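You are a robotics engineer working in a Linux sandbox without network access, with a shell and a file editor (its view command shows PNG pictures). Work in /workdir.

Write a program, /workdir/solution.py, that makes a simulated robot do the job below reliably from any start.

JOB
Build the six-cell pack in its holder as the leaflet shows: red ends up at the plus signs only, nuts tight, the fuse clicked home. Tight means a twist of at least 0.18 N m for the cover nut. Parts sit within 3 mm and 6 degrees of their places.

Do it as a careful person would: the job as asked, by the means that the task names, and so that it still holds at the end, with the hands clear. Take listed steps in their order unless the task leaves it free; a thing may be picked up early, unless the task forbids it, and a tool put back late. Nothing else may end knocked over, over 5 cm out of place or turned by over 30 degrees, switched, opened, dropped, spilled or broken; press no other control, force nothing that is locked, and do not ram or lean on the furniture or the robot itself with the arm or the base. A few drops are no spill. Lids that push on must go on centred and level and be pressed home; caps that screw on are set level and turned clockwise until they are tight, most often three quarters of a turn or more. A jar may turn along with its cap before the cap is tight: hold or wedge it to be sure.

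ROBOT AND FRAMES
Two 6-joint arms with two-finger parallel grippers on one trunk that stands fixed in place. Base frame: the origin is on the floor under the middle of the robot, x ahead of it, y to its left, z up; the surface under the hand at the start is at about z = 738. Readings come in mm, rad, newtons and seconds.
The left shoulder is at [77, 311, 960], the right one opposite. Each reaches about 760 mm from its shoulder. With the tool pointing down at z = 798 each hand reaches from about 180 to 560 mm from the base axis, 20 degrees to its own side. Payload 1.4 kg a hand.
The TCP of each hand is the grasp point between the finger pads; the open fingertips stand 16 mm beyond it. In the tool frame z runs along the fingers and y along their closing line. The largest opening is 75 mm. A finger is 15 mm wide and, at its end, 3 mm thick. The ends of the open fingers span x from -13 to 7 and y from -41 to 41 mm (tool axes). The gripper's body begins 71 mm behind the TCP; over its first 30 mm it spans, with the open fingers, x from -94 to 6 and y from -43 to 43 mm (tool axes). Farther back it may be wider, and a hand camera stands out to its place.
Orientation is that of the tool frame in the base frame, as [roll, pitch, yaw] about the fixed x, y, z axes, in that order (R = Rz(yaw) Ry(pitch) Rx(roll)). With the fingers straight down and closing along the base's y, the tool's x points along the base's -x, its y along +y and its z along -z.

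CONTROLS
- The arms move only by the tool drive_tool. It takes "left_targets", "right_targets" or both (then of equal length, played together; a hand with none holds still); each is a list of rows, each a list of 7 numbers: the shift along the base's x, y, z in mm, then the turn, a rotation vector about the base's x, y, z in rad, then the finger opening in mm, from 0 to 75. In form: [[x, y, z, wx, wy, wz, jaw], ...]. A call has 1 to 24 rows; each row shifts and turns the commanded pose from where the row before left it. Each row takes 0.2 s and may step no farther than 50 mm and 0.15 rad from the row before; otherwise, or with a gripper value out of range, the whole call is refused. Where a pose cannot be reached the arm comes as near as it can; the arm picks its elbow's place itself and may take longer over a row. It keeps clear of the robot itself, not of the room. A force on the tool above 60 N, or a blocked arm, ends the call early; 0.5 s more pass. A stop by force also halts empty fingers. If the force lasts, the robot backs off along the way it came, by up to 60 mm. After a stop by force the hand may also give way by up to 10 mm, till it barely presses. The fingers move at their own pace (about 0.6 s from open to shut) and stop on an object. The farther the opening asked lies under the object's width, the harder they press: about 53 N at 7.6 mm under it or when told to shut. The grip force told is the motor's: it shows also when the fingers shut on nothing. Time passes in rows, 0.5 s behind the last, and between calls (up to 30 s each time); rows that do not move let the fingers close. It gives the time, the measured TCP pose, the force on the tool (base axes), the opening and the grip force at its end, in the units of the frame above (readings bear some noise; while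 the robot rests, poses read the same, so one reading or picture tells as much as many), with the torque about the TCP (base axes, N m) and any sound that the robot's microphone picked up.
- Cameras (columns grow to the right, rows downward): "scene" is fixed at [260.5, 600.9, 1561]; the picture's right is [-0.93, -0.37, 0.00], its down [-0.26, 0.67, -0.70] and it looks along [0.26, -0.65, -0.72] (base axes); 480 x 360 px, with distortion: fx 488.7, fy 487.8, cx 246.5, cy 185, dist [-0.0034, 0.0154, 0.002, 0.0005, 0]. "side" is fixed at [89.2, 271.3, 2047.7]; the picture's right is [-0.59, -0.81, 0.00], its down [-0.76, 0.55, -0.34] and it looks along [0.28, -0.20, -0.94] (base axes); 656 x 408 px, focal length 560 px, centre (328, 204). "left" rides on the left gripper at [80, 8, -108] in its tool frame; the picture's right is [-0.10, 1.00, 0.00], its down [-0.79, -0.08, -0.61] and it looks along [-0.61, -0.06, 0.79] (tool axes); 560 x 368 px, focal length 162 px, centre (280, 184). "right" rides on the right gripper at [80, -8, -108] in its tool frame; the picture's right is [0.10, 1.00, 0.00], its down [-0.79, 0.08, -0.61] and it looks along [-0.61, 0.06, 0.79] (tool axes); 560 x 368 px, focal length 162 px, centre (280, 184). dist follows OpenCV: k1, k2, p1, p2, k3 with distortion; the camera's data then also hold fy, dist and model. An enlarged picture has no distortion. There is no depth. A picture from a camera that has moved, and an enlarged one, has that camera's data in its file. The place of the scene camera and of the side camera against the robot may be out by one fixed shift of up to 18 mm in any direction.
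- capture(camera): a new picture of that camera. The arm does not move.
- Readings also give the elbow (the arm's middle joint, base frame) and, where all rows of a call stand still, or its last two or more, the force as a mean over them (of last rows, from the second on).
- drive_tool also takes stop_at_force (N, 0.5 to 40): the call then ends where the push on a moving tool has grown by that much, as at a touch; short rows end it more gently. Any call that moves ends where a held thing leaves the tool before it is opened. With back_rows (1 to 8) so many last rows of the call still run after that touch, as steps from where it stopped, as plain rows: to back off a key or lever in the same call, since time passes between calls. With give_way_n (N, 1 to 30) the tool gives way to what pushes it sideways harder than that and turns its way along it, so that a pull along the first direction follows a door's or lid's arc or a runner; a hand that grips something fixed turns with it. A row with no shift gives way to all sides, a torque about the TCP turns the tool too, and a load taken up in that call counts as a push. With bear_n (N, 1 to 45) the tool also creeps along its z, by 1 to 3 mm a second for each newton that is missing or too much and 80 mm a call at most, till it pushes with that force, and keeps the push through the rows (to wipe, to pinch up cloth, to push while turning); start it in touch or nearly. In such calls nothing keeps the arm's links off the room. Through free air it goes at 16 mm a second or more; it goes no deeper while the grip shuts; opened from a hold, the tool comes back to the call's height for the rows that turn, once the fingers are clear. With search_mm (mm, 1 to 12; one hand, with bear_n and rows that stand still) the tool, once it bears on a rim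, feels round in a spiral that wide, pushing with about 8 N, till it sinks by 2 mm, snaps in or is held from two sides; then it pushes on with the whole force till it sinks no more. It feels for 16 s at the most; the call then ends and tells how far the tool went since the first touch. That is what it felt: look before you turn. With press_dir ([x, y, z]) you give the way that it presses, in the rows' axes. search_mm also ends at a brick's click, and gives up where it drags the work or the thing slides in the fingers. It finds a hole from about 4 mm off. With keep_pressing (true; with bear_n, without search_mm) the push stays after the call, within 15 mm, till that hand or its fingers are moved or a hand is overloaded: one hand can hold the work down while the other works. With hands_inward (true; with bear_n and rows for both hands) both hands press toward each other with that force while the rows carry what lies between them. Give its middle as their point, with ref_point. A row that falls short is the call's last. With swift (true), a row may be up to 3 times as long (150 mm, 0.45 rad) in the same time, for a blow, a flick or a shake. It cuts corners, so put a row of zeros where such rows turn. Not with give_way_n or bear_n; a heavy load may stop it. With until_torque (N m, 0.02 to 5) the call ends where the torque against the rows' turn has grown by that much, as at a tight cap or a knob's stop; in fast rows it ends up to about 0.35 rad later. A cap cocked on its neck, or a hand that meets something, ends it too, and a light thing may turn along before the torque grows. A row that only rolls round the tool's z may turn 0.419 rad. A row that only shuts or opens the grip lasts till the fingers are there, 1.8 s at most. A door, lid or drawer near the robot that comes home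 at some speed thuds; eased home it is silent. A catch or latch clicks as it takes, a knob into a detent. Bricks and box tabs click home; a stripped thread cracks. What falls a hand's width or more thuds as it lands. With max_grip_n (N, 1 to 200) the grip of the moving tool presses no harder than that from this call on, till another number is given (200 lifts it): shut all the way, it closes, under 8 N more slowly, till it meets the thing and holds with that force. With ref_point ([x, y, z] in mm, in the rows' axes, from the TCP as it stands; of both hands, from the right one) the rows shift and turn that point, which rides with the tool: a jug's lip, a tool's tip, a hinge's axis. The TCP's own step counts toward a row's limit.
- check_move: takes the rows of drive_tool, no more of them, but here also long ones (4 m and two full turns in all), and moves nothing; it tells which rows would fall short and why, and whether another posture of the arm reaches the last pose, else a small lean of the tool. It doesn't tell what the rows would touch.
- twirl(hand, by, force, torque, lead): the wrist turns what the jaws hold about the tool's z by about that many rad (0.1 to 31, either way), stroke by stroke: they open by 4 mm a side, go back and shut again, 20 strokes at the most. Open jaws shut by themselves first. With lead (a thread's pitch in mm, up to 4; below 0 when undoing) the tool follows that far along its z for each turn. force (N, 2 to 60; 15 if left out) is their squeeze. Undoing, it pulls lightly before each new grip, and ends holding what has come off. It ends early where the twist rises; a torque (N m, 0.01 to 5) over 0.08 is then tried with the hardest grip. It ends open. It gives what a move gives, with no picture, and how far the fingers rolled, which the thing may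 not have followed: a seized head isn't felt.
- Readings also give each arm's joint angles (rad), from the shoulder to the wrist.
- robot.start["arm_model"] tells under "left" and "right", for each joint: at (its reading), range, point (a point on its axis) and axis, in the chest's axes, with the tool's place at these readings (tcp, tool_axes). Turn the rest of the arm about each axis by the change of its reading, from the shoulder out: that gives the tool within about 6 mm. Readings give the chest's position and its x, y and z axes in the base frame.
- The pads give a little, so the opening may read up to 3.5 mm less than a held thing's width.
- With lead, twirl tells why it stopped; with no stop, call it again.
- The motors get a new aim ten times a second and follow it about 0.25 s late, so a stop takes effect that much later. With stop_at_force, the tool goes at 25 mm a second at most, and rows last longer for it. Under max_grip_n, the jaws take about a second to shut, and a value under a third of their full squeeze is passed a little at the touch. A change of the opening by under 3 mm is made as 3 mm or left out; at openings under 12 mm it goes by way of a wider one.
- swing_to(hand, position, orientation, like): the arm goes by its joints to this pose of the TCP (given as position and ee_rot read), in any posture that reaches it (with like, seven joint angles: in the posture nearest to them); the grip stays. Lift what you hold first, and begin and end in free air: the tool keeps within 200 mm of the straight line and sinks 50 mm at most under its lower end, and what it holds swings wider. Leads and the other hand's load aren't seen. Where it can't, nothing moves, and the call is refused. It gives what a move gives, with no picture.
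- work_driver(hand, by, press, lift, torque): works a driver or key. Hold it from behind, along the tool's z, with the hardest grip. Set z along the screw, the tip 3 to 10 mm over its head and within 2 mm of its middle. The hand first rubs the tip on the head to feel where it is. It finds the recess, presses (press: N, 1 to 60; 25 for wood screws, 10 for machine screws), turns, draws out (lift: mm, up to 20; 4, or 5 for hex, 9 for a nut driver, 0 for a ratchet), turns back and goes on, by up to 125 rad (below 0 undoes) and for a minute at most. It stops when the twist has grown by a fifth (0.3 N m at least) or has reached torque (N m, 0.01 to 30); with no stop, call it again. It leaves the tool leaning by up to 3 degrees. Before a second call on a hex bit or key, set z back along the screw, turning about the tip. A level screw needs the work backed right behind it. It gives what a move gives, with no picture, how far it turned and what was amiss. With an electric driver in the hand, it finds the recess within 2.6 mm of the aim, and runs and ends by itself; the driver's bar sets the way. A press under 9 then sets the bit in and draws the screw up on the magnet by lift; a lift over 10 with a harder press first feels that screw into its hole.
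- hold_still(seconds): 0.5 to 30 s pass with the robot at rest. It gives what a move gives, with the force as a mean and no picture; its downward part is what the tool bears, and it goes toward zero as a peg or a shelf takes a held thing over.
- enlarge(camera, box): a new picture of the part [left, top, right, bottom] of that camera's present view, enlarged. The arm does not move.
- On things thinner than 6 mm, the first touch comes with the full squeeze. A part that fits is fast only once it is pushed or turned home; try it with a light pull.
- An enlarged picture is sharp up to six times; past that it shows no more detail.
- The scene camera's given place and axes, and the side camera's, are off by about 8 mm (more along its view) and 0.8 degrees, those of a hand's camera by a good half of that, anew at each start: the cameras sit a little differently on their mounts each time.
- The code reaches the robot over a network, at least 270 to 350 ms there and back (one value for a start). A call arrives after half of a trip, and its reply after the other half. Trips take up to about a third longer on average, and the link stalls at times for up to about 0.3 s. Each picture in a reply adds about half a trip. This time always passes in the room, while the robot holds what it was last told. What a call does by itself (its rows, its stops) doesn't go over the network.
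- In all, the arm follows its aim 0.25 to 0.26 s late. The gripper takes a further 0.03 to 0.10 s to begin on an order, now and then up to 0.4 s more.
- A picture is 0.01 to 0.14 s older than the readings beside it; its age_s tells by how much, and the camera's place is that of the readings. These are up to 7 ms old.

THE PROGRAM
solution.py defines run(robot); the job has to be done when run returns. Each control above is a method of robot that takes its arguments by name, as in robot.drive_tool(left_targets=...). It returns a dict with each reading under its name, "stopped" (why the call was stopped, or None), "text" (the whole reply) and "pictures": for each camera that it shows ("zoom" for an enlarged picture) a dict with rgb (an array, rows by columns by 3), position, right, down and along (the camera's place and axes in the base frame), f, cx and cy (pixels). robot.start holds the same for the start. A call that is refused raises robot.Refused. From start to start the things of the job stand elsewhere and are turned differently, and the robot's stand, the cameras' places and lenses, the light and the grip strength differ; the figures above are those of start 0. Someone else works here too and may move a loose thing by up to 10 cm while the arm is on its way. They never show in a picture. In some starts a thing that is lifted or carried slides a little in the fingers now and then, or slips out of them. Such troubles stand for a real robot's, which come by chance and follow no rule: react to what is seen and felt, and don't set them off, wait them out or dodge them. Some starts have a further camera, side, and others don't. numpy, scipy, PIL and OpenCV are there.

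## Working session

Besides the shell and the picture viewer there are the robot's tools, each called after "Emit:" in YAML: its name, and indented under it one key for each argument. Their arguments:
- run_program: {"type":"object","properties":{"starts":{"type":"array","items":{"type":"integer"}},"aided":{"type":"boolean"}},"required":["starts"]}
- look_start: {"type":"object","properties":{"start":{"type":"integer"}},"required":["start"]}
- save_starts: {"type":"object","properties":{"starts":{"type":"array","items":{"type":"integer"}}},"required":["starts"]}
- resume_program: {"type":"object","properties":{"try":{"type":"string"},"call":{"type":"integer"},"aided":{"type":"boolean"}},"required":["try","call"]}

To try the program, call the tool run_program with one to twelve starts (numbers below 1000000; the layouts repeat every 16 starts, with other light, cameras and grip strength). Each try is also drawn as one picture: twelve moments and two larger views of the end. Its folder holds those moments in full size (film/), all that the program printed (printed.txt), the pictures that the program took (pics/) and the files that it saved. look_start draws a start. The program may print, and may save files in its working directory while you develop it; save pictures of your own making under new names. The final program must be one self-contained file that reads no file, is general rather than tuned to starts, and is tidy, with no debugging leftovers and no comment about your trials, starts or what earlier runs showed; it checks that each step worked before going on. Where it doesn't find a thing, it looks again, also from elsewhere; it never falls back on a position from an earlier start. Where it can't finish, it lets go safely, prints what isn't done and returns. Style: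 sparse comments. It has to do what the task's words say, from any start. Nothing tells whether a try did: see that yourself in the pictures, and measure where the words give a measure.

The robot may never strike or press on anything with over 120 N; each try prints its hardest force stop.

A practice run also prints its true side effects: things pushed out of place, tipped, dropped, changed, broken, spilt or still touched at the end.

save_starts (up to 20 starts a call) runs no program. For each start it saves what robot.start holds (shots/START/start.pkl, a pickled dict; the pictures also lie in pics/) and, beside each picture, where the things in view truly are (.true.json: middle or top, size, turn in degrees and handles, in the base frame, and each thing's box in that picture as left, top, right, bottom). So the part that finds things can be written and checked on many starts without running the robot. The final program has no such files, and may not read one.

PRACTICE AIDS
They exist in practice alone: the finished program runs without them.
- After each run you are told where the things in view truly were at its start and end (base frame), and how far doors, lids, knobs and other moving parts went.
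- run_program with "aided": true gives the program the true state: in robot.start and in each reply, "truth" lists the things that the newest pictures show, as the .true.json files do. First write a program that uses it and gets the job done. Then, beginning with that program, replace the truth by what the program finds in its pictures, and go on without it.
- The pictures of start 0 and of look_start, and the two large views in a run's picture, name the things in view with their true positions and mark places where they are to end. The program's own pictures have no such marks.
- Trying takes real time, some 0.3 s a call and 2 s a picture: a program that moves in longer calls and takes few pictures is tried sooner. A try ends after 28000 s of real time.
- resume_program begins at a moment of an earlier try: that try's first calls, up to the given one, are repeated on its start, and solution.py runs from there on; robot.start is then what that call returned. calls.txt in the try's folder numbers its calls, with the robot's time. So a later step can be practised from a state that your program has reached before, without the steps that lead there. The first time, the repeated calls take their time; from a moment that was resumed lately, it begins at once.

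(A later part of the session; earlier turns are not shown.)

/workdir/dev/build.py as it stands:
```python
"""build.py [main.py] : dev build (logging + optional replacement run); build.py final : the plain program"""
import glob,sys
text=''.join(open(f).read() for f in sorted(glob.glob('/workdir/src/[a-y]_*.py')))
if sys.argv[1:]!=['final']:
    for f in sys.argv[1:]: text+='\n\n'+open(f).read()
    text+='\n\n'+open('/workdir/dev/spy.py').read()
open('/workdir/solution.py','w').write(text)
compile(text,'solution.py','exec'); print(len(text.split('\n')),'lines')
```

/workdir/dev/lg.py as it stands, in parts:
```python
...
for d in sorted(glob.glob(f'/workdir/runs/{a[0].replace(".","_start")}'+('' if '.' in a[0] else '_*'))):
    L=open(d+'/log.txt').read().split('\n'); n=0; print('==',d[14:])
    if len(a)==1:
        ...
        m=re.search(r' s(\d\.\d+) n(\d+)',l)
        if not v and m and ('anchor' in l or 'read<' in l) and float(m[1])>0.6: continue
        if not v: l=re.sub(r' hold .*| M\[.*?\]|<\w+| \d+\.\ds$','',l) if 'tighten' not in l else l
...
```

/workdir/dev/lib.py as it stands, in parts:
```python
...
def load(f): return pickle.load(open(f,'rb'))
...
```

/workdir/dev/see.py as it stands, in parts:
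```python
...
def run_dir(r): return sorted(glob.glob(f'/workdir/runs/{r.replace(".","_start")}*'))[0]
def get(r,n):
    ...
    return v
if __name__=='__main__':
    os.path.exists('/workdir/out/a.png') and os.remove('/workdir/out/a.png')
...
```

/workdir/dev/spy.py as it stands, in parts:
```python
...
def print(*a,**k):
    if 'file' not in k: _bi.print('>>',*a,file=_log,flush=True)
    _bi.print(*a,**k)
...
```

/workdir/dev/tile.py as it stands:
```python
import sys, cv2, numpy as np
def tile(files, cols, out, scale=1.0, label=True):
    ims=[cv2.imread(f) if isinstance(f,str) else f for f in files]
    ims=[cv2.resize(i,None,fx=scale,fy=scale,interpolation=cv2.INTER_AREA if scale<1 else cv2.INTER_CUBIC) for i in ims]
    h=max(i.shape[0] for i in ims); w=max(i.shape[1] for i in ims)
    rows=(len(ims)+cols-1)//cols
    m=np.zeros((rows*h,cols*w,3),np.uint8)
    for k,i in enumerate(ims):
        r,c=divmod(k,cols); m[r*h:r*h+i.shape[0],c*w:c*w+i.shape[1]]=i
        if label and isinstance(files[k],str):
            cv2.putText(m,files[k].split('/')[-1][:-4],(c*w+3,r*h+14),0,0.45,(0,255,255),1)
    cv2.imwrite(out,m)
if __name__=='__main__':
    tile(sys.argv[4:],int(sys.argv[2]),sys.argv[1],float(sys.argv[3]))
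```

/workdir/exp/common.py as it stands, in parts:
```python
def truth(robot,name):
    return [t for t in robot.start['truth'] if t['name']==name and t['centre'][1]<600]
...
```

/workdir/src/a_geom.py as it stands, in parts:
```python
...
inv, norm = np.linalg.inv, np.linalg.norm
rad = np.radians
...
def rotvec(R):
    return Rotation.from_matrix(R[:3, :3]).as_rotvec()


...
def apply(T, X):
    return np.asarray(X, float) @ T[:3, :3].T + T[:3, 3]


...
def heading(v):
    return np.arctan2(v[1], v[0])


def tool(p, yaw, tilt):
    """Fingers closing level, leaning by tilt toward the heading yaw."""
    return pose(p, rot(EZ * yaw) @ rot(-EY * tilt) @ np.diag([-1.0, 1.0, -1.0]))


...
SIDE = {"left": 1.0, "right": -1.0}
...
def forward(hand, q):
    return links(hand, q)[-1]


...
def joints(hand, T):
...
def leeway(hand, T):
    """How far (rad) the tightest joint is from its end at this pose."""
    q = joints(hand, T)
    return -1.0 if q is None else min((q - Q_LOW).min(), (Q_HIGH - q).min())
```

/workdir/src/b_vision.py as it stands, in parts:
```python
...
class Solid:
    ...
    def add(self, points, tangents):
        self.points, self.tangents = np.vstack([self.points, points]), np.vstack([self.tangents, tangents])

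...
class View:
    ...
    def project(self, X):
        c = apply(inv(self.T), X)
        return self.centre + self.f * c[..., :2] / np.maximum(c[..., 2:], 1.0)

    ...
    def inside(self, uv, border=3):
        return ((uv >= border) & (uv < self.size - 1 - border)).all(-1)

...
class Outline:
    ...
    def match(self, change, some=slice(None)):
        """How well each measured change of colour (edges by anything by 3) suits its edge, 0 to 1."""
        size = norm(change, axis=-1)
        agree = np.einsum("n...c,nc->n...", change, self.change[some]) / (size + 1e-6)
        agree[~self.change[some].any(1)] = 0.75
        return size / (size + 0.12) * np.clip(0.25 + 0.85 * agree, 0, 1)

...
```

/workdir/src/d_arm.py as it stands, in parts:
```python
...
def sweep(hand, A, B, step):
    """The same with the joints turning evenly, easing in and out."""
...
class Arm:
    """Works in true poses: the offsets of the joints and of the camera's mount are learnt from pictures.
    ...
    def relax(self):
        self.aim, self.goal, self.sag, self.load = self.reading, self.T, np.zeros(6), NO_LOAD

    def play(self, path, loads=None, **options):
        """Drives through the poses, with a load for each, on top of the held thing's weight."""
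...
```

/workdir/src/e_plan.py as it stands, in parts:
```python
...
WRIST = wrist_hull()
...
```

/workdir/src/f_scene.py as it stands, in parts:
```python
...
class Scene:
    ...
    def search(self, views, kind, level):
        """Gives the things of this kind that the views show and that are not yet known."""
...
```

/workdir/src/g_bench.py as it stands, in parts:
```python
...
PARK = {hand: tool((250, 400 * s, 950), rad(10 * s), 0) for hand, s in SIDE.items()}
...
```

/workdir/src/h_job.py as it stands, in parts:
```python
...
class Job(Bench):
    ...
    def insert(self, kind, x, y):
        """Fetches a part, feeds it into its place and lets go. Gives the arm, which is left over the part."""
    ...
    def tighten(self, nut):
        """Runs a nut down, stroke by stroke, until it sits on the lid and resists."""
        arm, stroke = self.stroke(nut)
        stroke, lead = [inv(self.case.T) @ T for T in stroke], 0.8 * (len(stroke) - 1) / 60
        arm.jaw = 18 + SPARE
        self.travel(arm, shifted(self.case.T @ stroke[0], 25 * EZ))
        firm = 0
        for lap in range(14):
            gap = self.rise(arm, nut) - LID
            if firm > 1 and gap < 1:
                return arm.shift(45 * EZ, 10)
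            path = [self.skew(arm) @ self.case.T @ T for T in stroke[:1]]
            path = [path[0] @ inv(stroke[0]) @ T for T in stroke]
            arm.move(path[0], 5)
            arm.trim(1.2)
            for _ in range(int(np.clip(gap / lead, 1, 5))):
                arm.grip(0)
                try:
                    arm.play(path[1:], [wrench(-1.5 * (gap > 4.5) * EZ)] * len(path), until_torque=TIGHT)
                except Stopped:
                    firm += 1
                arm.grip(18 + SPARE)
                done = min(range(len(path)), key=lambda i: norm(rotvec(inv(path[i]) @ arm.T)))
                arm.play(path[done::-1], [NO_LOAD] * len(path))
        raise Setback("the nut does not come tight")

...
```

View /workdir/out/a.png

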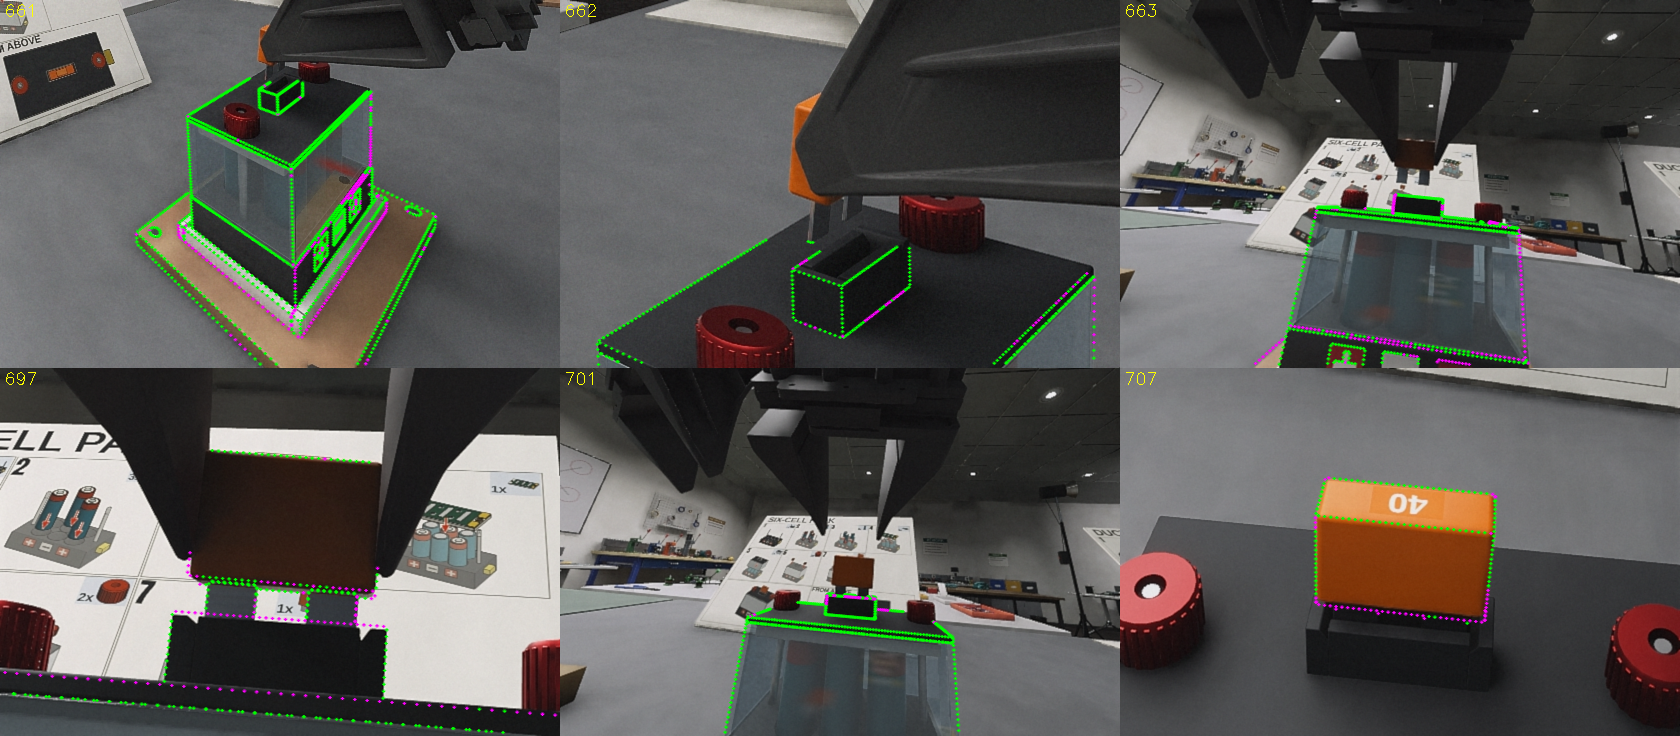

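```bash
cd /workdir; sed -i "s/and float(m\[1\])>0.6: continue/and (float(m[1])>0.5 or 'anchor' in l and m[2]=='0'): continue/" dev/lg.py; cat > dev/nuts.py <<'E'
"""nuts.py RUN[.START]: per stroke Mz / stops, and measured nut heights"""
import sys,glob,re
a=sys.argv[1]
for d in sorted(glob.glob(f'/workdir/runs/{a.replace(".","_start")}'+('' if '.' in a else '_*'))):
    out=d[14:]; stop=''
    for l in open(d+'/log.txt'):
        if re.match(r'STEP [89]',l): out+='\n  '; first=True
        if 'NOTE' in l and 'torque' in l: stop='!'
        if m:=re.match(r'   RISE nut (\S+)',l): out+=f' [{float(m[1]):.1f}]'
        if 'until_torque' in l and (m:=re.search(r'#\d+ (.) .* n(\d+) .* y(\S+) t(\S+) .*M\[(.*?)\] w(\S+)/',l)):
            if first: out+=f' {m[1]} n{m[2]} y{m[3]} t{m[4]}:'; first=False
            out+=f' {100*float(m[5].split()[2]):.0f}{stop}'; stop=''
    print(out)
E
python dev/nuts.py 028; grep -h "NOTE.*torque" runs/028_start0/log.txt | head -3 | cut -c1-250; python dev/lg.py 028.0 488 508 | cut -c1-170
```

```text
028_start0
   [90.2] r n23 y-42 t20: 6 9 5 9 4 [89.0] 6 11 0 4 5 [87.2] 2 7 2 3 5 [86.0] 17 -11! -6! [85.8]
   [89.9] r n22 y-36 t45: 10 6 4 4 3 [88.4] 12 4 5 1 6 [86.9] 8 5 4 7 4 [85.5] 8 [85.4] -5! [85.4] -5! [85.3]
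028_start2
028_start3
   [89.6] l n20 y-90 t35: 12 9 5 3 9 [88.4] 7 4 3 5 10 [86.9] 12 8 7 5 5 [85.7] 4 7 [85.1] 23 [85.1] 0! [85.1] -11! [85.1]
   [89.8] l n23 y-90 t25: 10 9 2 8 2 [88.3] 10 6 7 10 4 [86.6] 14 2 3 7 9 [85.3] 1! [85.2] -8! [85.3]
   NOTE 499 stopped in row 3 (right hand): the torque grew by the amount asked; the commanded pose is now the measured one
   NOTE 503 stopped in row 3 (right hand): the torque grew by the amount asked; the commanded pose is now the measured one
   NOTE 631 stopped in row 12 (right hand): the torque grew by the amount asked; the commanded pose is now the measured one
== 028_start0
#488 r tighten<finish n24 [524.3 -121.4 853.6] y96 t20 miss[-0.3 -0.8 -1.1] F[-6 -2 -1] M[-0.02 -0.02 0] w28.8/0 
 @490 rise<tighten NUT s0.80 n104 [522.9 -117.5 834.4] [-0.4 0.1 98.5] moved[-1 0.1 -1.1] 0.1s
 RISE nut 86.04
 @491 anchor CASE s0.49 n99 [528.9 -71.1 748.2] [0.3 0.2 -96.9] moved[-0.3 -0 0.1]
#492 r tighten<finish n1 [524.1 -122 853.3] y96 t20 miss[0 -0.1 -1.3] F[-6 -2 -1] M[-0.01 -0.02 -0.01] w28.8/0 
#493 r trim<tighten n1 [524.1 -122 853.3] y96 t20 miss[0.5 -0.1 -1] F[8 1 1] M[-0.09 0.1 -0.08] w28.8/0 
#494 r tighten<finish grip 0 F[-1 0 0] M[-0.01 0.06 0.01] w16.0/53
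#495 r tighten<finish n23 [520.5 -114.8 853.3] y-42 t20 miss[-1.4 -0.9 -1.3] F[-4 -2 0] M[-0.02 0.1 0.17] w15.8/53 {'until_torque': 0.25}
#496 r tighten<finish grip 29 F[-2 -1 0] M[0.01 -0.01 0.06] w28.8/0
#497 r tighten<finish n24 [524.1 -122 853.3] y96 t20 miss[0.4 0.3 -0.1] F[4 1 0] M[-0.06 0.05 -0.07] w28.8/0 
#498 r tighten<finish grip 0 F[5 2 1] M[0.02 -0.06 0.05] w15.5/53
 NOTE 499 stopped in row 3 (right hand): the torque grew by the amount asked; the commanded pose is now the measured one
#499 r tighten<finish n23 [520.5 -114.8 853.3] y-42 t20 miss[2.8 -5.3 -0.3] F[-4 -2 -1] M[-0.09 0.1 -0.11] w15.5/53 {'until_torque': 0.25}
#500 r tighten<finish grip 29 F[0 0 0] M[-0.03 -0.01 -0.02] w28.6/0
#501 r tighten<finish n2 [524.1 -122 853.3] y96 t20 miss[-0.1 0.3 3.5] F[-7 -1 -1] M[0.02 -0.01 -0.04] w28.6/0 
#502 r tighten<finish grip 0 F[-2 0 0] M[0.02 0.08 -0.06] w16.0/53
 NOTE 503 stopped in row 3 (right hand): the torque grew by the amount asked; the commanded pose is now the measured one
#503 r tighten<finish n23 [520.5 -114.8 853.3] y-42 t20 miss[2.4 -7 4] F[-3 0 -1] M[-0.03 0.03 -0.06] w15.5/53 {'until_torque': 0.25}
#504 r tighten<finish grip 29 F[0 0 0] M[-0.03 -0.01 -0.02] w28.6/0
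#505 r tighten<finish n2 [524.1 -122 853.3] y96 t20 miss[-0.9 -0.3 1.7] F[-3 -1 0] M[-0.02 -0.05 -0.01] w28.6/0 
 @507 rise<tighten NUT s0.79 n103 [522.8 -116.7 834.3] [-0.4 -0 98.8] moved[-1.5 -0.2 -0.2] 0.1s
 RISE nut 85.84
#508 r tighten<finish n5 [524.1 -122 898.3] y96 t20 miss[0 0.3 1.2] F[-11 -2 -2] M[0.05 -0.04 0.03] w28.6/0 
STEP 9 call 508 t=640/906 cpu 56
PICK nut right ease 2.02 w18 from [457 -159 756.9] y45 t40 to [533.6 -31.8 857.1] y69 t40
```

```bash
cd /workdir; python dev/lg.py 028.0 259 260; python dev/lg.py 028.3 156 165; python dev/lg.py 028.3 216 260 | grep -v "^#2[3-9].* feed" | cut -c1-120
```

```text
== 028_start0
#259 r cross n17 [297.3 -74.3 807.8] y0 t-20 miss[0.1 -1.1 2.9] F[0 0 2] w59.9/0 
 @260 sight BOARD s0.10 n109 [304 -67.2 738.8] [0.8 -0.5 0.1] moved[8.1 7 -1.3]
>> contact board: the contact board is not as it was seen
== 028_start3
 GAUGE [0.8 0.6 37.7] [-0 -0.2 0.1]
#157 l feed n2 [540 98.3 843.5] y-45 t35 miss[0.9 -0.5 -0.2] F[-3 1 1] w20.1/58 
 GAUGE [0.3 -0 32.8] [0.2 -0.2 0.1]
#159 l feed n4 [540.2 98.3 828.7] y-45 t35 miss[0.5 -1.8 0.8] F[0 1 0] w20.1/58 
 GAUGE [0.2 0.5 19.2] [0.2 0.8 0]
#161 l insert n1 [540.2 98.3 828.7] y-45 t35 miss[0.5 -1.8 0.9] F[0 0 1] w20.1/58 
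#162 l let_go grip 30 F[-2 1 0] w30.0/0
#163 l let_go n4 [540.2 98.3 873.7] y-45 t35 miss[-1.5 -0.5 -8.9] F[0 0 0] w30.0/0 
 @165 rise MINUS_CELL s0.46 n44 [544.2 93.3 745.5] [-0 -0.8 44.4] moved[-0.2 -0.1 -13.1]
>> red-down cell: the red-down cell is not in its place
== 028_start3
 @216 rise MINUS_CELL s0.88 n133 [545.5 96.1 742.9] [-0.9 -0.2 -90.5] moved[0.1 0.1 0]
 RISE red-down cell 3.6
STEP 4 call 216 t=316/309 cpu 42
PICK red-down cell left ease 1.01 w21.0 from [515 271.8 801.2] y1 t61 to [538.6 51.6 825.9] y-45 t60
#217 l cross n14 [515 271.8 858.7] y1 t61 miss[0.8 -1 -1.9] F[0 0 3] w32.4/0 
 @218 sight MINUS_CELL s0.76 n151 [523.4 273.3 735.8] [-0.6 -0.3 91.4] moved[-0.4 1.4 1.9]
#219 l pick n3 [514.7 272.8 830.6] y1 t61 miss[-0.7 -1.5 -2] F[0 0 2] w32.4/0 
#220 l trim n1 [514.7 272.8 830.6] y1 t61 miss[-0.5 -0.1 -0.7] F[-1 0 -1] w32.4/0 
 @221 sight MINUS_CELL s0.87 n158 [522.5 273.1 734.8] [-0.5 -0.3 91.4] moved[-0.9 -0.3 -1]
#222 l pick n4 [513.9 272.5 802.2] y1 t60 miss[0.7 -0.6 0] F[0 0 2] w32.4/0 
#223 l pick grip 0 F[1 -1 1] w20.1/58
#224 l pick n5 [513.9 272.5 842.2] y1 t60 miss[-0.6 -0.3 -3.2] F[1 0 -2] w20.1/58 
 @225 sight_held MINUS_CELL s0.73 n161 [531.7 273 777.7] [-10.6 -0.2 91.4] moved[8 -0.5 4.5]
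#226 l cross n19 [541 49.1 891.3] y-46 t50 miss[3.8 -2.4 0.7] F[6 -3 0] w20.1/58 
 GAUGE [-0.9 3.4 84.1] [0.2 0.7 0]
#228 l feed n6 [541.6 46.7 872] y-46 t51 miss[-0.5 1.3 2.3] F[1 0 1] w20.1/58 
 GAUGE [-0.5 -0.3 66.6] [0.3 0.3 -0]
 GAUGE [1.5 1.3 46] [0.4 -0 -0.1]
 GAUGE [2.1 2.3 39.2] [0.7 -0.1 -0.3]
 GAUGE [2.3 3.2 36] [1.1 0.1 -0.4]
 GAUGE [3 3.4 34.8] [0.6 -0.7 -0.7]
 GAUGE [2.8 3.4 34.3] [0.9 -0.6 -0.9]
 GAUGE [2.7 3.6 34.6] [0.9 -0.2 -1.1]
#242 l insert n6 [532.5 56.8 849.6] y-46 t48 miss[7.6 -5.3 6.6] F[2 -3 -5] w20.1/58 
 GAUGE [-0.8 -1 48.2] [-0.2 -0 -1]
 GAUGE [0.7 1.2 43.2] [0.2 -0.3 -0.9]
 GAUGE [1.5 2.1 36.8] [0.6 -0.4 -1]
 GAUGE [1.6 2.5 35.5] [0.7 -0.2 -0.9]
 GAUGE [2.3 2.9 34] [0.5 -0.3 -0.9]
 GAUGE [2.5 2.9 33.3] [0.3 -0.5 -0.9]
#254 l insert n6 [534.3 55.5 848.5] y-47 t49 miss[7.3 -4.5 5.1] F[7 -3 -3] w20.1/58 
 GAUGE [0.5 0.8 45.1] [-0.1 0.1 -1]
 GAUGE [0.6 1.2 44.2] [0.5 0.1 -0.9]
 GAUGE [1.7 2.4 36.7] [0.6 -0.1 -0.9]
```

```bash
cd /workdir/dev; python see.py 028.0 1 1 260; cp ../out/a.png ../out/b.png; python see.py 028.3 2 1 165 239; python - <<'E'
import cv2,numpy as np
cv2.imwrite('/workdir/out/a.png',np.hstack([cv2.imread('/workdir/out/b.png'),cv2.imread('/workdir/out/a.png')]))
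E
```

```text
(no output)
```

View /workdir/out/a.png

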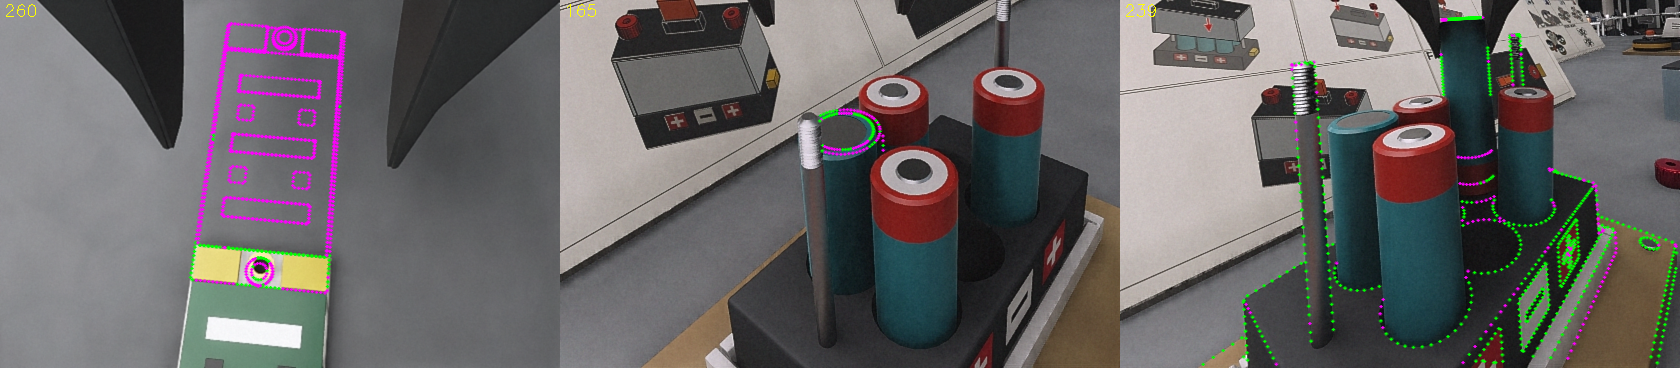

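```bash
cd /workdir/dev; cat > tr.py <<'E'
"""tr.py RUN.START name [from to]: changes of the true places of things with that name"""
import sys,glob,pickle
d=sorted(glob.glob(f'/workdir/runs/{sys.argv[1].replace(".","_start")}'))[0]; a,b=map(int,sys.argv[3:5]) if len(sys.argv)>3 else (0,9999); seen=set()
with open(d+'/truth.pkl','rb') as o:
    while True:
        try: n,ts=pickle.load(o)
        except EOFError: break
        for t in ts:
            k=(t['name'],tuple(round(c) for c in t['centre']),round(t['tilt']))
            if sys.argv[2] in t['name'] and k not in seen:
                seen.add(k)
                if a<=n<=b: print(n,*k,round(t['yaw']))
E
python tr.py 028.0 board 0 285; python tr.py 028.3 "round cell" 217 241; grep "      contact" ../runs/028_start0/log.txt | head -3; python see.py 028.3 3 1 221 225 225p
```

```text
1 contact board (298, -80, 742) 0 0
259 contact board (264, -77, 742) 0 0
260 contact board (211, -71, 742) 0 0
223 round cell (524, 264, 771) 179 -180
224 round cell (522, 264, 807) 179 -180
226 round cell (541, 41, 857) 169 134
227 round cell (541, 41, 856) 169 134
228 round cell (537, 41, 839) 170 134
228 round cell (541, 64, 778) 1 32
228 round cell (514, 38, 779) 2 -145
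230 round cell (538, 40, 820) 170 134
230 round cell (541, 64, 778) 0 32
230 round cell (514, 38, 779) 3 -147
231 round cell (538, 40, 819) 170 134
232 round cell (538, 40, 812) 170 134
234 round cell (538, 40, 809) 171 133
234 round cell (514, 38, 779) 4 -148
236 round cell (538, 40, 808) 171 133
238 round cell (538, 41, 807) 171 133
240 round cell (517, 89, 778) 0 -156
240 round cell (538, 41, 808) 171 133
240 round cell (541, 65, 779) 3 33
240 round cell (514, 39, 779) 4 -148
      contact board [295.9 -74.2 740.1] [ 0.8 -0.4  0.4] 
      contact board [209.8 -64.6 741.1] [ 0.  -0.1 -0.1]
```

View /workdir/out/a.png

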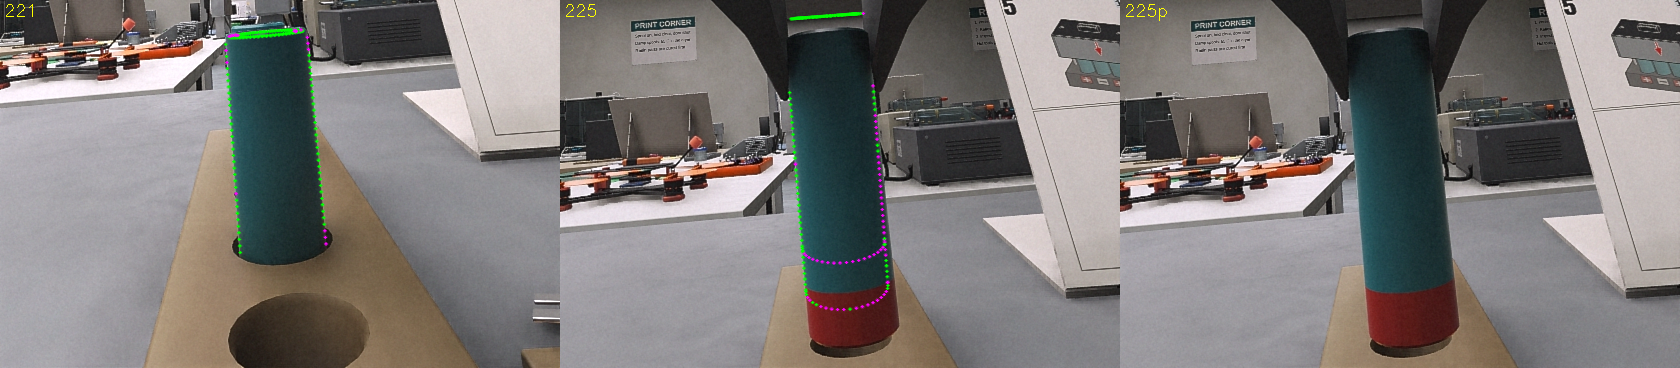

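```bash
cd /workdir/dev; python lg.py 028.2 112 123 | cut -c1-250; grep -m2 "      fuse" ../runs/028_start3/log.txt;  grep "      fuse" ../runs/028_start3/log.txt | tail -2; grep -m1 SURVEY ../runs/028_start3/log.txt; python - <<'E'
import json,glob
for n in (3,10,13,14):
    out={}
    for f in glob.glob(f'/workdir/shots/{n}/pics/*.true.json'):
        for t in json.load(open(f))['things']:
            if 'fuse' in t['name']: out[t['name']]={k:t[k] for k in ('centre','yaw','tilt','foot_top_z')}
    print(n,out)
E
cat > /tmp/t.py <<'E'
import sys; sys.path.insert(0,'/workdir/dev')
from see import *
ims=[]
for r,P in (('028.3',(505,195,735)),):
    for f in sorted(glob.glob(run_dir(r)+'/v/*.pkl')):
        d=load(f)
        if 'panorama' in d['who'] and d['hand']=='left' and int(f[-8:-4]) in range(813,860) or int(f[-8:-4]) in (8,14):
            v=get(r,int(f[-8:-4])); uv=v.project(np.array(P,float))
            if v.inside(uv): ims.append(cv2.resize(cv2.getRectSubPix(v.rgb,(140,110),tuple(uv))[::-1,::-1,::-1],None,fx=3,fy=3,interpolation=cv2.INTER_CUBIC))
cv2.imwrite('/workdir/out/a.png',np.hstack(ims[:3]))
E
python /tmp/t.py
```

```text
== 028_start2
 @112 rise PLUS_CELL s0.87 n183 [493.1 50.5 751.3] [0.4 0 98.6] moved[0 0.1 -14.2]
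 RISE red-up cell 3.79
STEP 2 call 112 t=149/196 cpu 25
STOPOVER left ease 1.37 w21.0 from [293.8 273.4 753.9] y-20 t30 to [384.7 54.7 807.6] y-135 t-60
PICK red-up cell left ease 1.37 w21.0 from [293.8 273.4 753.9] y-20 t30 to [384.7 54.7 807.6] y-135 t-60
#114 r cross n28 [250 -400 950] y-10 t-0 miss[2.5 0 -2.6] F[1 0 1] w29.8/0 
#115 l cross n15 [293.8 273.4 815.5] y-20 t30 miss[-2 1.4 -2.9] F[0 0 2] w32.6/0 
 @116 sight PLUS_CELL s0.61 n161 [357.1 249.1 744.7] [89.7 -0 -110.1] moved[-2.4 -0.1 -1.6]
 NOTE 117 left hand out of reach, approached as far as the arm can: row 2 (row 2: the arm would meet the robot's body; short by 7.0 mm and 0.0 rad)
#117 l pick n4 [291.4 273.1 784.2] y-20 t30 miss[1.2 1.7 23.6] F[0 0 0] w32.6/0 
 NOTE 118 left hand out of reach, approached as far as the arm can: row 2 (row 2: the arm would meet the robot's body; short by 6.0 mm and 0.0 rad)
#118 l trim n2 [291.4 273.1 784.2] y-20 t30 miss[-4.7 1.1 23.8] F[-1 0 3] w32.6/0 
#119 l trim n2 [291.4 273.1 784.2] y-20 t30 miss[-4.7 0.7 24] F[-1 0 2] w32.6/0 
#120 l trim n2 [291.4 273.1 784.2] y-20 t30 miss[-5.9 -0.2 24.6] F[3 2 0] w32.6/0 
 @121 sight PLUS_CELL s0.60 n158 [357 248.4 744.4] [89.6 -0 -110.1] moved[-0.1 -0.6 -0.3]
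 NOTE 122 left hand out of reach, approached as far as the arm can: row 1 (row 1: the arm would meet the robot's body; short by 7.0 mm and 0.0 rad)
#122 l pick n4 [291.3 272.5 752.3] y-20 t30 miss[-5.8 0.5 55.4] F[-1 1 2] w32.6/0 
#123 l trim n3 [291.3 272.5 752.3] y-20 t30 miss[-4.9 -0.6 57.9] F[0 -1 3] w32.6/0 
      fuse block [485.9 196.2 730.4] [-0.   0.1 84.8] 
      fuse [520.3 201.8 736.5] [ 84.3  14.3 -28. ] 
      fuse block [488.  195.9 727.8] [-0.2  0.2 84.8] 
      fuse [520.  201.8 737. ] [ 84.3  14.4 -27.8]
SURVEY 7.9s table 731.9 
3 {'plug-in fuse': {'centre': [512.0, 191.0, 739.0], 'yaw': -29.0, 'tilt': 84, 'foot_top_z': [729.0, 749.0]}, 'fuse block': {'centre': [483.0, 190.0, 739.0], 'yaw': -96.0, 'tilt': 0, 'foot_top_z': [730.0, 748.0]}}
10 {'plug-in fuse': {'centre': [445.0, 76.0, 754.0], 'yaw': 144.0, 'tilt': 81, 'foot_top_z': [744.0, 764.0]}, 'fuse block': {'centre': [440.0, 198.0, 754.0], 'yaw': -92.0, 'tilt': 0, 'foot_top_z': [745.0, 763.0]}}
13 {'plug-in fuse': {'centre': [451.0, 86.0, 741.0], 'yaw': 50.0, 'tilt': 73, 'foot_top_z': [727.0, 754.0]}, 'fuse block': {'centre': [424.0, 200.0, 739.0], 'yaw': -85.0, 'tilt': 0, 'foot_top_z': [730.0, 748.0]}}
14 {'plug-in fuse': {'centre': [387.0, 179.0, 756.0], 'yaw': 91.0, 'tilt': 108, 'foot_top_z': [743.0, 768.0]}, 'fuse block': {'centre': [479.0, 157.0, 752.0], 'yaw': -86.0, 'tilt': 0, 'foot_top_z': [743.0, 761.0]}}
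```

View /workdir/out/a.png

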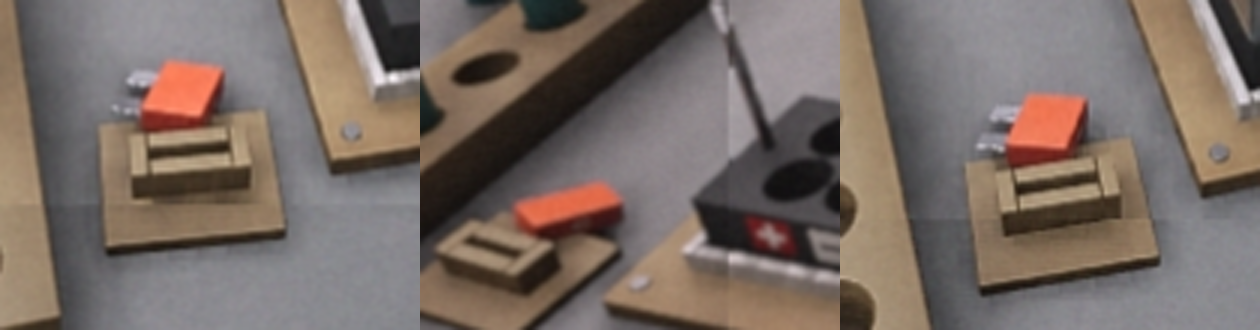

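```bash
cd /workdir; cat > exp/e14.py <<'E'
def run(robot):
    rng=np.random.default_rng(1); out=[]
    for hand in SIDE:
        a=Arm(robot,hand); a.play(sweep(hand,a.goal,PARK[hand],30))
    for hand,N in (('left',450),('right',150)):
        a=Arm(robot,hand); a.reply=robot.hold_still(seconds=0.5); a.relax(); s=SIDE[hand]; k=0
        while k<N:
            p=np.array([rng.uniform(150,480),s*rng.uniform(-150,480),rng.choice([750,750,790,830,900])]); az=heading(p-(60,300*s,0))
            T=tool(p,az+rad(rng.choice([rng.uniform(-40,40),rng.uniform(-120,120)])),rad(rng.uniform(-35,70)))
            if leeway(hand,T)<0.03: continue
            q=joints(hand,T)
            if q[2]<1.9 and abs(q[0])<1.1 and rng.random()<0.85: continue
            k+=1; path=[a.aim]+[forward(hand,joints(hand,a.aim)*(1-t)+q*t) for t in np.linspace(0,1,9)[1:]]
            rows=[[*(B[:3,3]-A[:3,3]),*rotvec(B@inv(A)),40.0] for A,B in itertools.pairwise(path)]
            try: r=robot.check_move(**{hand+'_targets':np.array(rows).tolist()})['text']
            except robot.Refused as e: r='REF '+str(e)
            out.append((hand,T,r))
    _pk.dump(out,open('probe.pkl','wb'))
E
python dev/build.py exp/e14.py
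```

```text
1681 lines
```

Emit:
run_program:
  starts: [5]
  aided: true

```text
start 5: the program ran to its end; ended at 221 s after 604 calls; force stops 0; side effects: none; picture: runs/029_start5/film.png
truly, at the start (base frame, mm): 
truly, at the end (base frame, mm):
```

```bash
cd /workdir/dev; cat > body.py <<'E'
from lib import *
import re
D=load('/workdir/runs/029_start5/probe.pkl')
def why(r):
    m=re.search(r'row 8: ([^;)]*)',r); return m[1] if m else 'other' if re.search(r'\b8\b',r.split('(')[0]) and 'short' in r else 'ok'
if __name__=='__main__':
    print(collections.Counter(re.sub(r'[-\d.]+','#',r)[:200] for _,_,r in D).most_common(6))
E
python body.py
```

```text
[('every row is in reach', 432), ("left hand would fall short: row # (row #: the arm would meet the robot's body; short by # mm and # rad; no clear posture reaches the last pose from here; it does with the tool turned by [#, #, #] rad ", 46), ("left hand would fall short: row # (row #: the arm would meet the robot's body; short by # mm and # rad; no clear posture reaches the last pose from here)", 27), ("left hand would fall short: row #, # (row #: the arm would meet the robot's body; short by # mm and # rad; no clear posture reaches the last pose from here)", 16), ("left hand would fall short: row #, # (row #: the arm would meet the robot's body; short by # mm and # rad; no clear posture reaches the last pose from here; it does with the tool turned by [#, #, #] r", 14), ("right hand would fall short: row # (row #: the arm would meet the robot's body; short by # mm and # rad; no clear posture reaches the last pose from here; it does with the tool turned by [#, #, #] rad", 12)]
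```

```bash
cd /workdir/dev; cat > /tmp/t.py <<'E'
import sys; sys.path.insert(0,'/workdir/dev')
from body import *
Q=np.array([joints(h,T) for h,T,r in D]); bad=np.array(['8 (' in r for h,T,r in D]); odd=np.array([r!='every row is in reach' for h,T,r in D])&~bad
print(bad.sum(),odd.sum(), collections.Counter(re.search(r'row \d: ([^;)]*)',r)[1] for h,T,r in D if 'short' in r))
P=np.array([T[:3,3]*(1,SIDE[h],1) for h,T,r in D])
ims=[]
for X,Y,n in ((Q[:,0],Q[:,1],'q1 q2'),(Q[:,2],Q[:,1],'q3 q2'),(P[:,0],P[:,1],'x y')):
    im=np.full((400,450,3),255,np.uint8)
    for x,y,b,o in zip(X,Y,bad,odd): cv2.circle(im,(int(15+420*(x-X.min())/np.ptp(X)),int(385-360*(y-Y.min())/np.ptp(Y))),3,(0,0,255) if b else (255,0,0) if o else (0,160,0),-1)
    cv2.putText(im,f'{n} {X.min():.2f}..{X.max():.2f} {Y.min():.2f}..{Y.max():.2f}',(5,14),0,0.5,(0,0,0)); ims.append(im)
cv2.imwrite('/workdir/out/a.png',np.hstack(ims))
E
python /tmp/t.py
```

```text
168 0 Counter({"the arm would meet the robot's body": 168})
```

View /workdir/out/a.png

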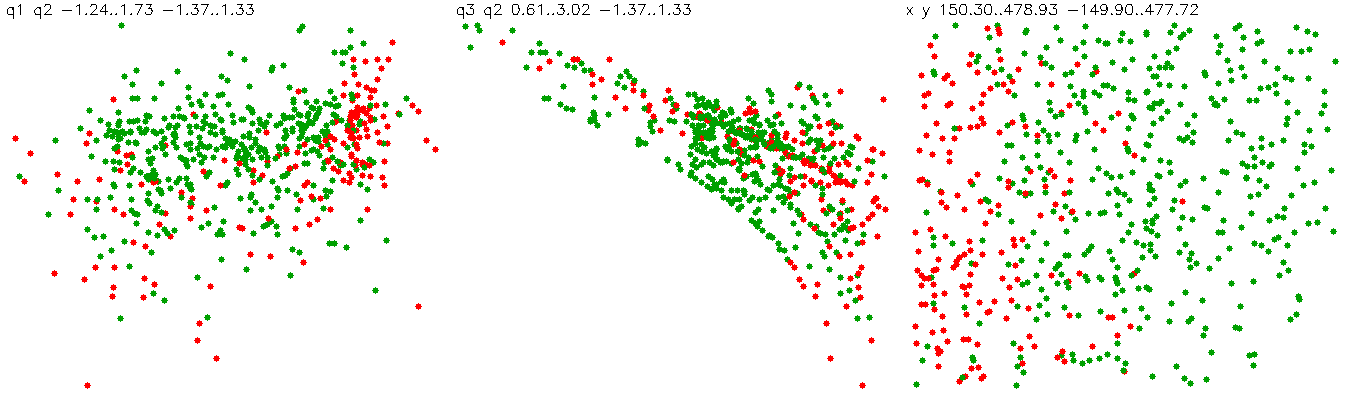

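```bash
cd /workdir/dev; cat > /tmp/t.py <<'E'
import sys; sys.path.insert(0,'/workdir/dev')
from body import *
bad=np.array(['8 (' in r for h,T,r in D])
C=np.array([apply(T,(80,0,-108))*(1,SIDE[h],1) for h,T,r in D])
W=np.array([(lambda X:X[X[:,0].argmin()])(apply(T,WRIST.points))*(1,SIDE[h],1) for h,T,r in D])
ims=[]
for X,Y,n in ((C[:,0],C[:,2],'cam x z'),(C[:,0],C[:,1],'cam x y'),(W[:,0],W[:,2],'min x z')):
    im=np.full((400,450,3),255,np.uint8)
    for x,y,b in zip(X,Y,bad): cv2.circle(im,(int(15+420*(x-X.min())/np.ptp(X)),int(385-360*(y-Y.min())/np.ptp(Y))),3,(0,0,255) if b else (0,160,0),-1)
    cv2.putText(im,f'{n} {X.min():.0f}..{X.max():.0f} {Y.min():.0f}..{Y.max():.0f}',(5,14),0,0.5,(0,0,0)); ims.append(im)
cv2.imwrite('/workdir/out/a.png',np.hstack(ims))
PT=[apply(T,WRIST.points) for h,T,r in D]
for z in (900,930,960,990,1020,1050):
    m=np.array([X[X[:,2]<z,0].min(initial=999) for X in PT]); b=np.sort(m[bad])[::-1]; print(z,b[:8].round(),[(m[~bad]<x).sum() for x in (150,170,190)])
E
python /tmp/t.py
```

```text
900 [999. 999. 999. 999. 999. 999. 999. 999.] [np.int64(41), np.int64(72), np.int64(113)]
930 [999. 999. 999. 999. 999. 999. 166. 163.] [np.int64(59), np.int64(96), np.int64(147)]
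960 [163. 163. 160. 158. 156. 154. 149. 149.] [np.int64(82), np.int64(121), np.int64(172)]
990 [163. 160. 158. 156. 154. 149. 149. 147.] [np.int64(91), np.int64(129), np.int64(185)]
1020 [163. 160. 158. 156. 154. 149. 149. 147.] [np.int64(101), np.int64(141), np.int64(195)]
1050 [163. 160. 158. 156. 154. 149. 149. 147.] [np.int64(105), np.int64(142), np.int64(197)]
```

View /workdir/out/a.png

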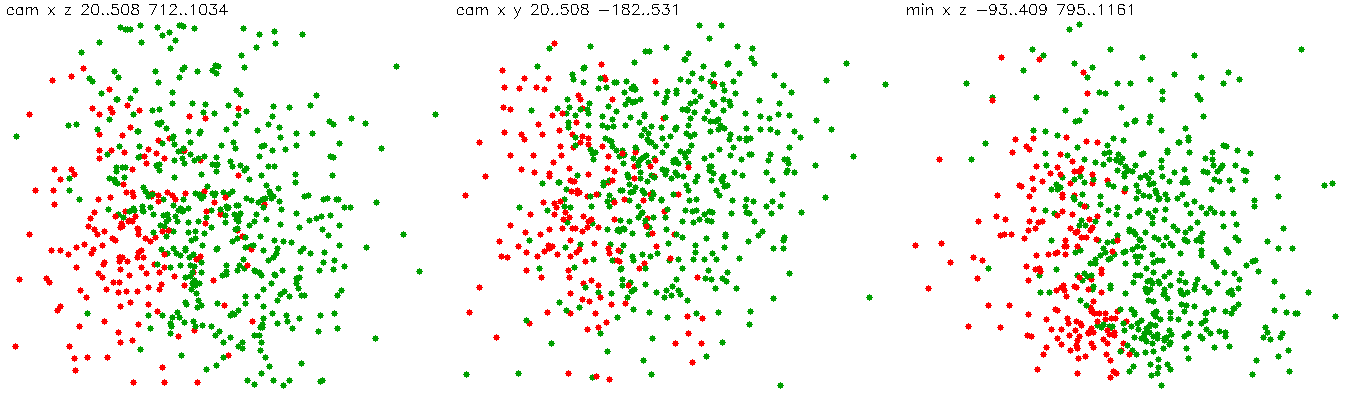

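```bash
cd /workdir/dev; cat > /tmp/t.py <<'E'
import sys; sys.path.insert(0,'/workdir/dev')
from body import *
bad=np.array(['8 (' in r for h,T,r in D]); PT=[apply(T,WRIST.points) for h,T,r in D]; res=[]
for z1,w in itertools.product((880,920,960,1000),(60,80,100,120)):
    a=np.array([X[(X[:,2]<z1)&(abs(abs(X[:,1])-300)<w),0].min(initial=999) for X in PT])
    for z2,w2 in itertools.product((800,840,880,920,960,1200),(100,150,200,300,400,600)):
        b=np.array([X[(X[:,2]<z2)&(abs(X[:,1])<w2),0].min(initial=999) for X in PT])
        for x1,x2 in itertools.product(range(100,180,5),range(60,180,5)):
            p=(a<x1)|(b<x2); res.append((8*(bad&~p).sum()+(p&~bad).sum(),(bad&~p).sum(),z1,w,x1,z2,w2,x2))
for r in sorted(res)[:5]: print(np.array(r))
res=[]
for z,w in itertools.product((940,960,980),(300,330,350,370,390,420)):
    b=np.array([X[(X[:,2]<z)&(abs(X[:,1])<w),0].min(initial=999) for X in PT])
    for x in range(140,175,5): p=b<x; res.append((8*(bad&~p).sum()+(p&~bad).sum(),(bad&~p).sum(),z,w,x))
print(np.array(sorted(res)[:3]))
E
python /tmp/t.py
```

```text
[  75    0 1000   60  110  920  600  165]
[  75    0 1000   80  110  920  600  165]
[  76    0 1000   60  115  920  600  165]
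[  76    0 1000   60  120  920  600  165]
[  76    0 1000  100  110  920  600  165]
[[107   0 960 420 165]
 [114   0 980 420 165]
 [119   4 940 420 165]]
```

```bash
cd /workdir/dev; cat > /tmp/t.py <<'E'
import sys; sys.path.insert(0,'/workdir/dev')
from body import *
from scipy.optimize import differential_evolution as de
bad=np.array(['8 (' in r for h,T,r in D]); TT=np.array([T for h,T,r in D])
def f(v,show=False):
    P=np.array([(v[0],0,v[1],1),(v[2],0,v[3],1),(0,0,-20,1)]); R=np.array([v[4],v[5],v[6]])
    X=np.einsum('nij,kj->nki',TT,P)[...,:3]; X[...,1]=abs(X[...,1])
    d=(norm(np.maximum(X-v[7:10],0),axis=2)-R).min(1)
    if show: print(v.round(),(bad&(d>0)).sum(),(~bad&(d<0)).sum(),np.sort(d[bad])[::-1][:6],np.sort(d[~bad])[:6])
    return np.log1p(np.exp(np.clip(np.where(bad,d,-d)/3,-50,50))).sum()
for seed in (0,1):
    r=de(f,[(30,110),(-160,-70),(-70,0),(-260,-100),(10,90),(20,100),(10,90),(40,160),(250,450),(850,1000)],seed=seed,maxiter=150,tol=1e-3); f(r.x,True); print(r.fun)
E
python /tmp/t.py; python -c "
import cv2; im=cv2.imread('/workdir/runs/029_start5/film.png'); print(im.shape); cv2.imwrite('/workdir/out/a.png',im[:im.shape[0]//5,:im.shape[1]//2])"
```

```text
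[  90. -119.  -64. -195.   15.   61.   62.  160.  417.  855.] 20 15 [45.69 19.67 18.31 14.97 14.73 13.6 ] [-34.19 -23.51 -19.24 -12.29 -10.27  -7.23]
123.90375625490279
[  90. -119.  -64. -195.   15.   61.   62.  160.  417.  855.] 20 15 [45.69 19.67 18.31 14.97 14.73 13.6 ] [-34.19 -23.51 -19.24 -12.3  -10.27  -7.23]
123.9037561729194
(1000, 1280, 3)
```

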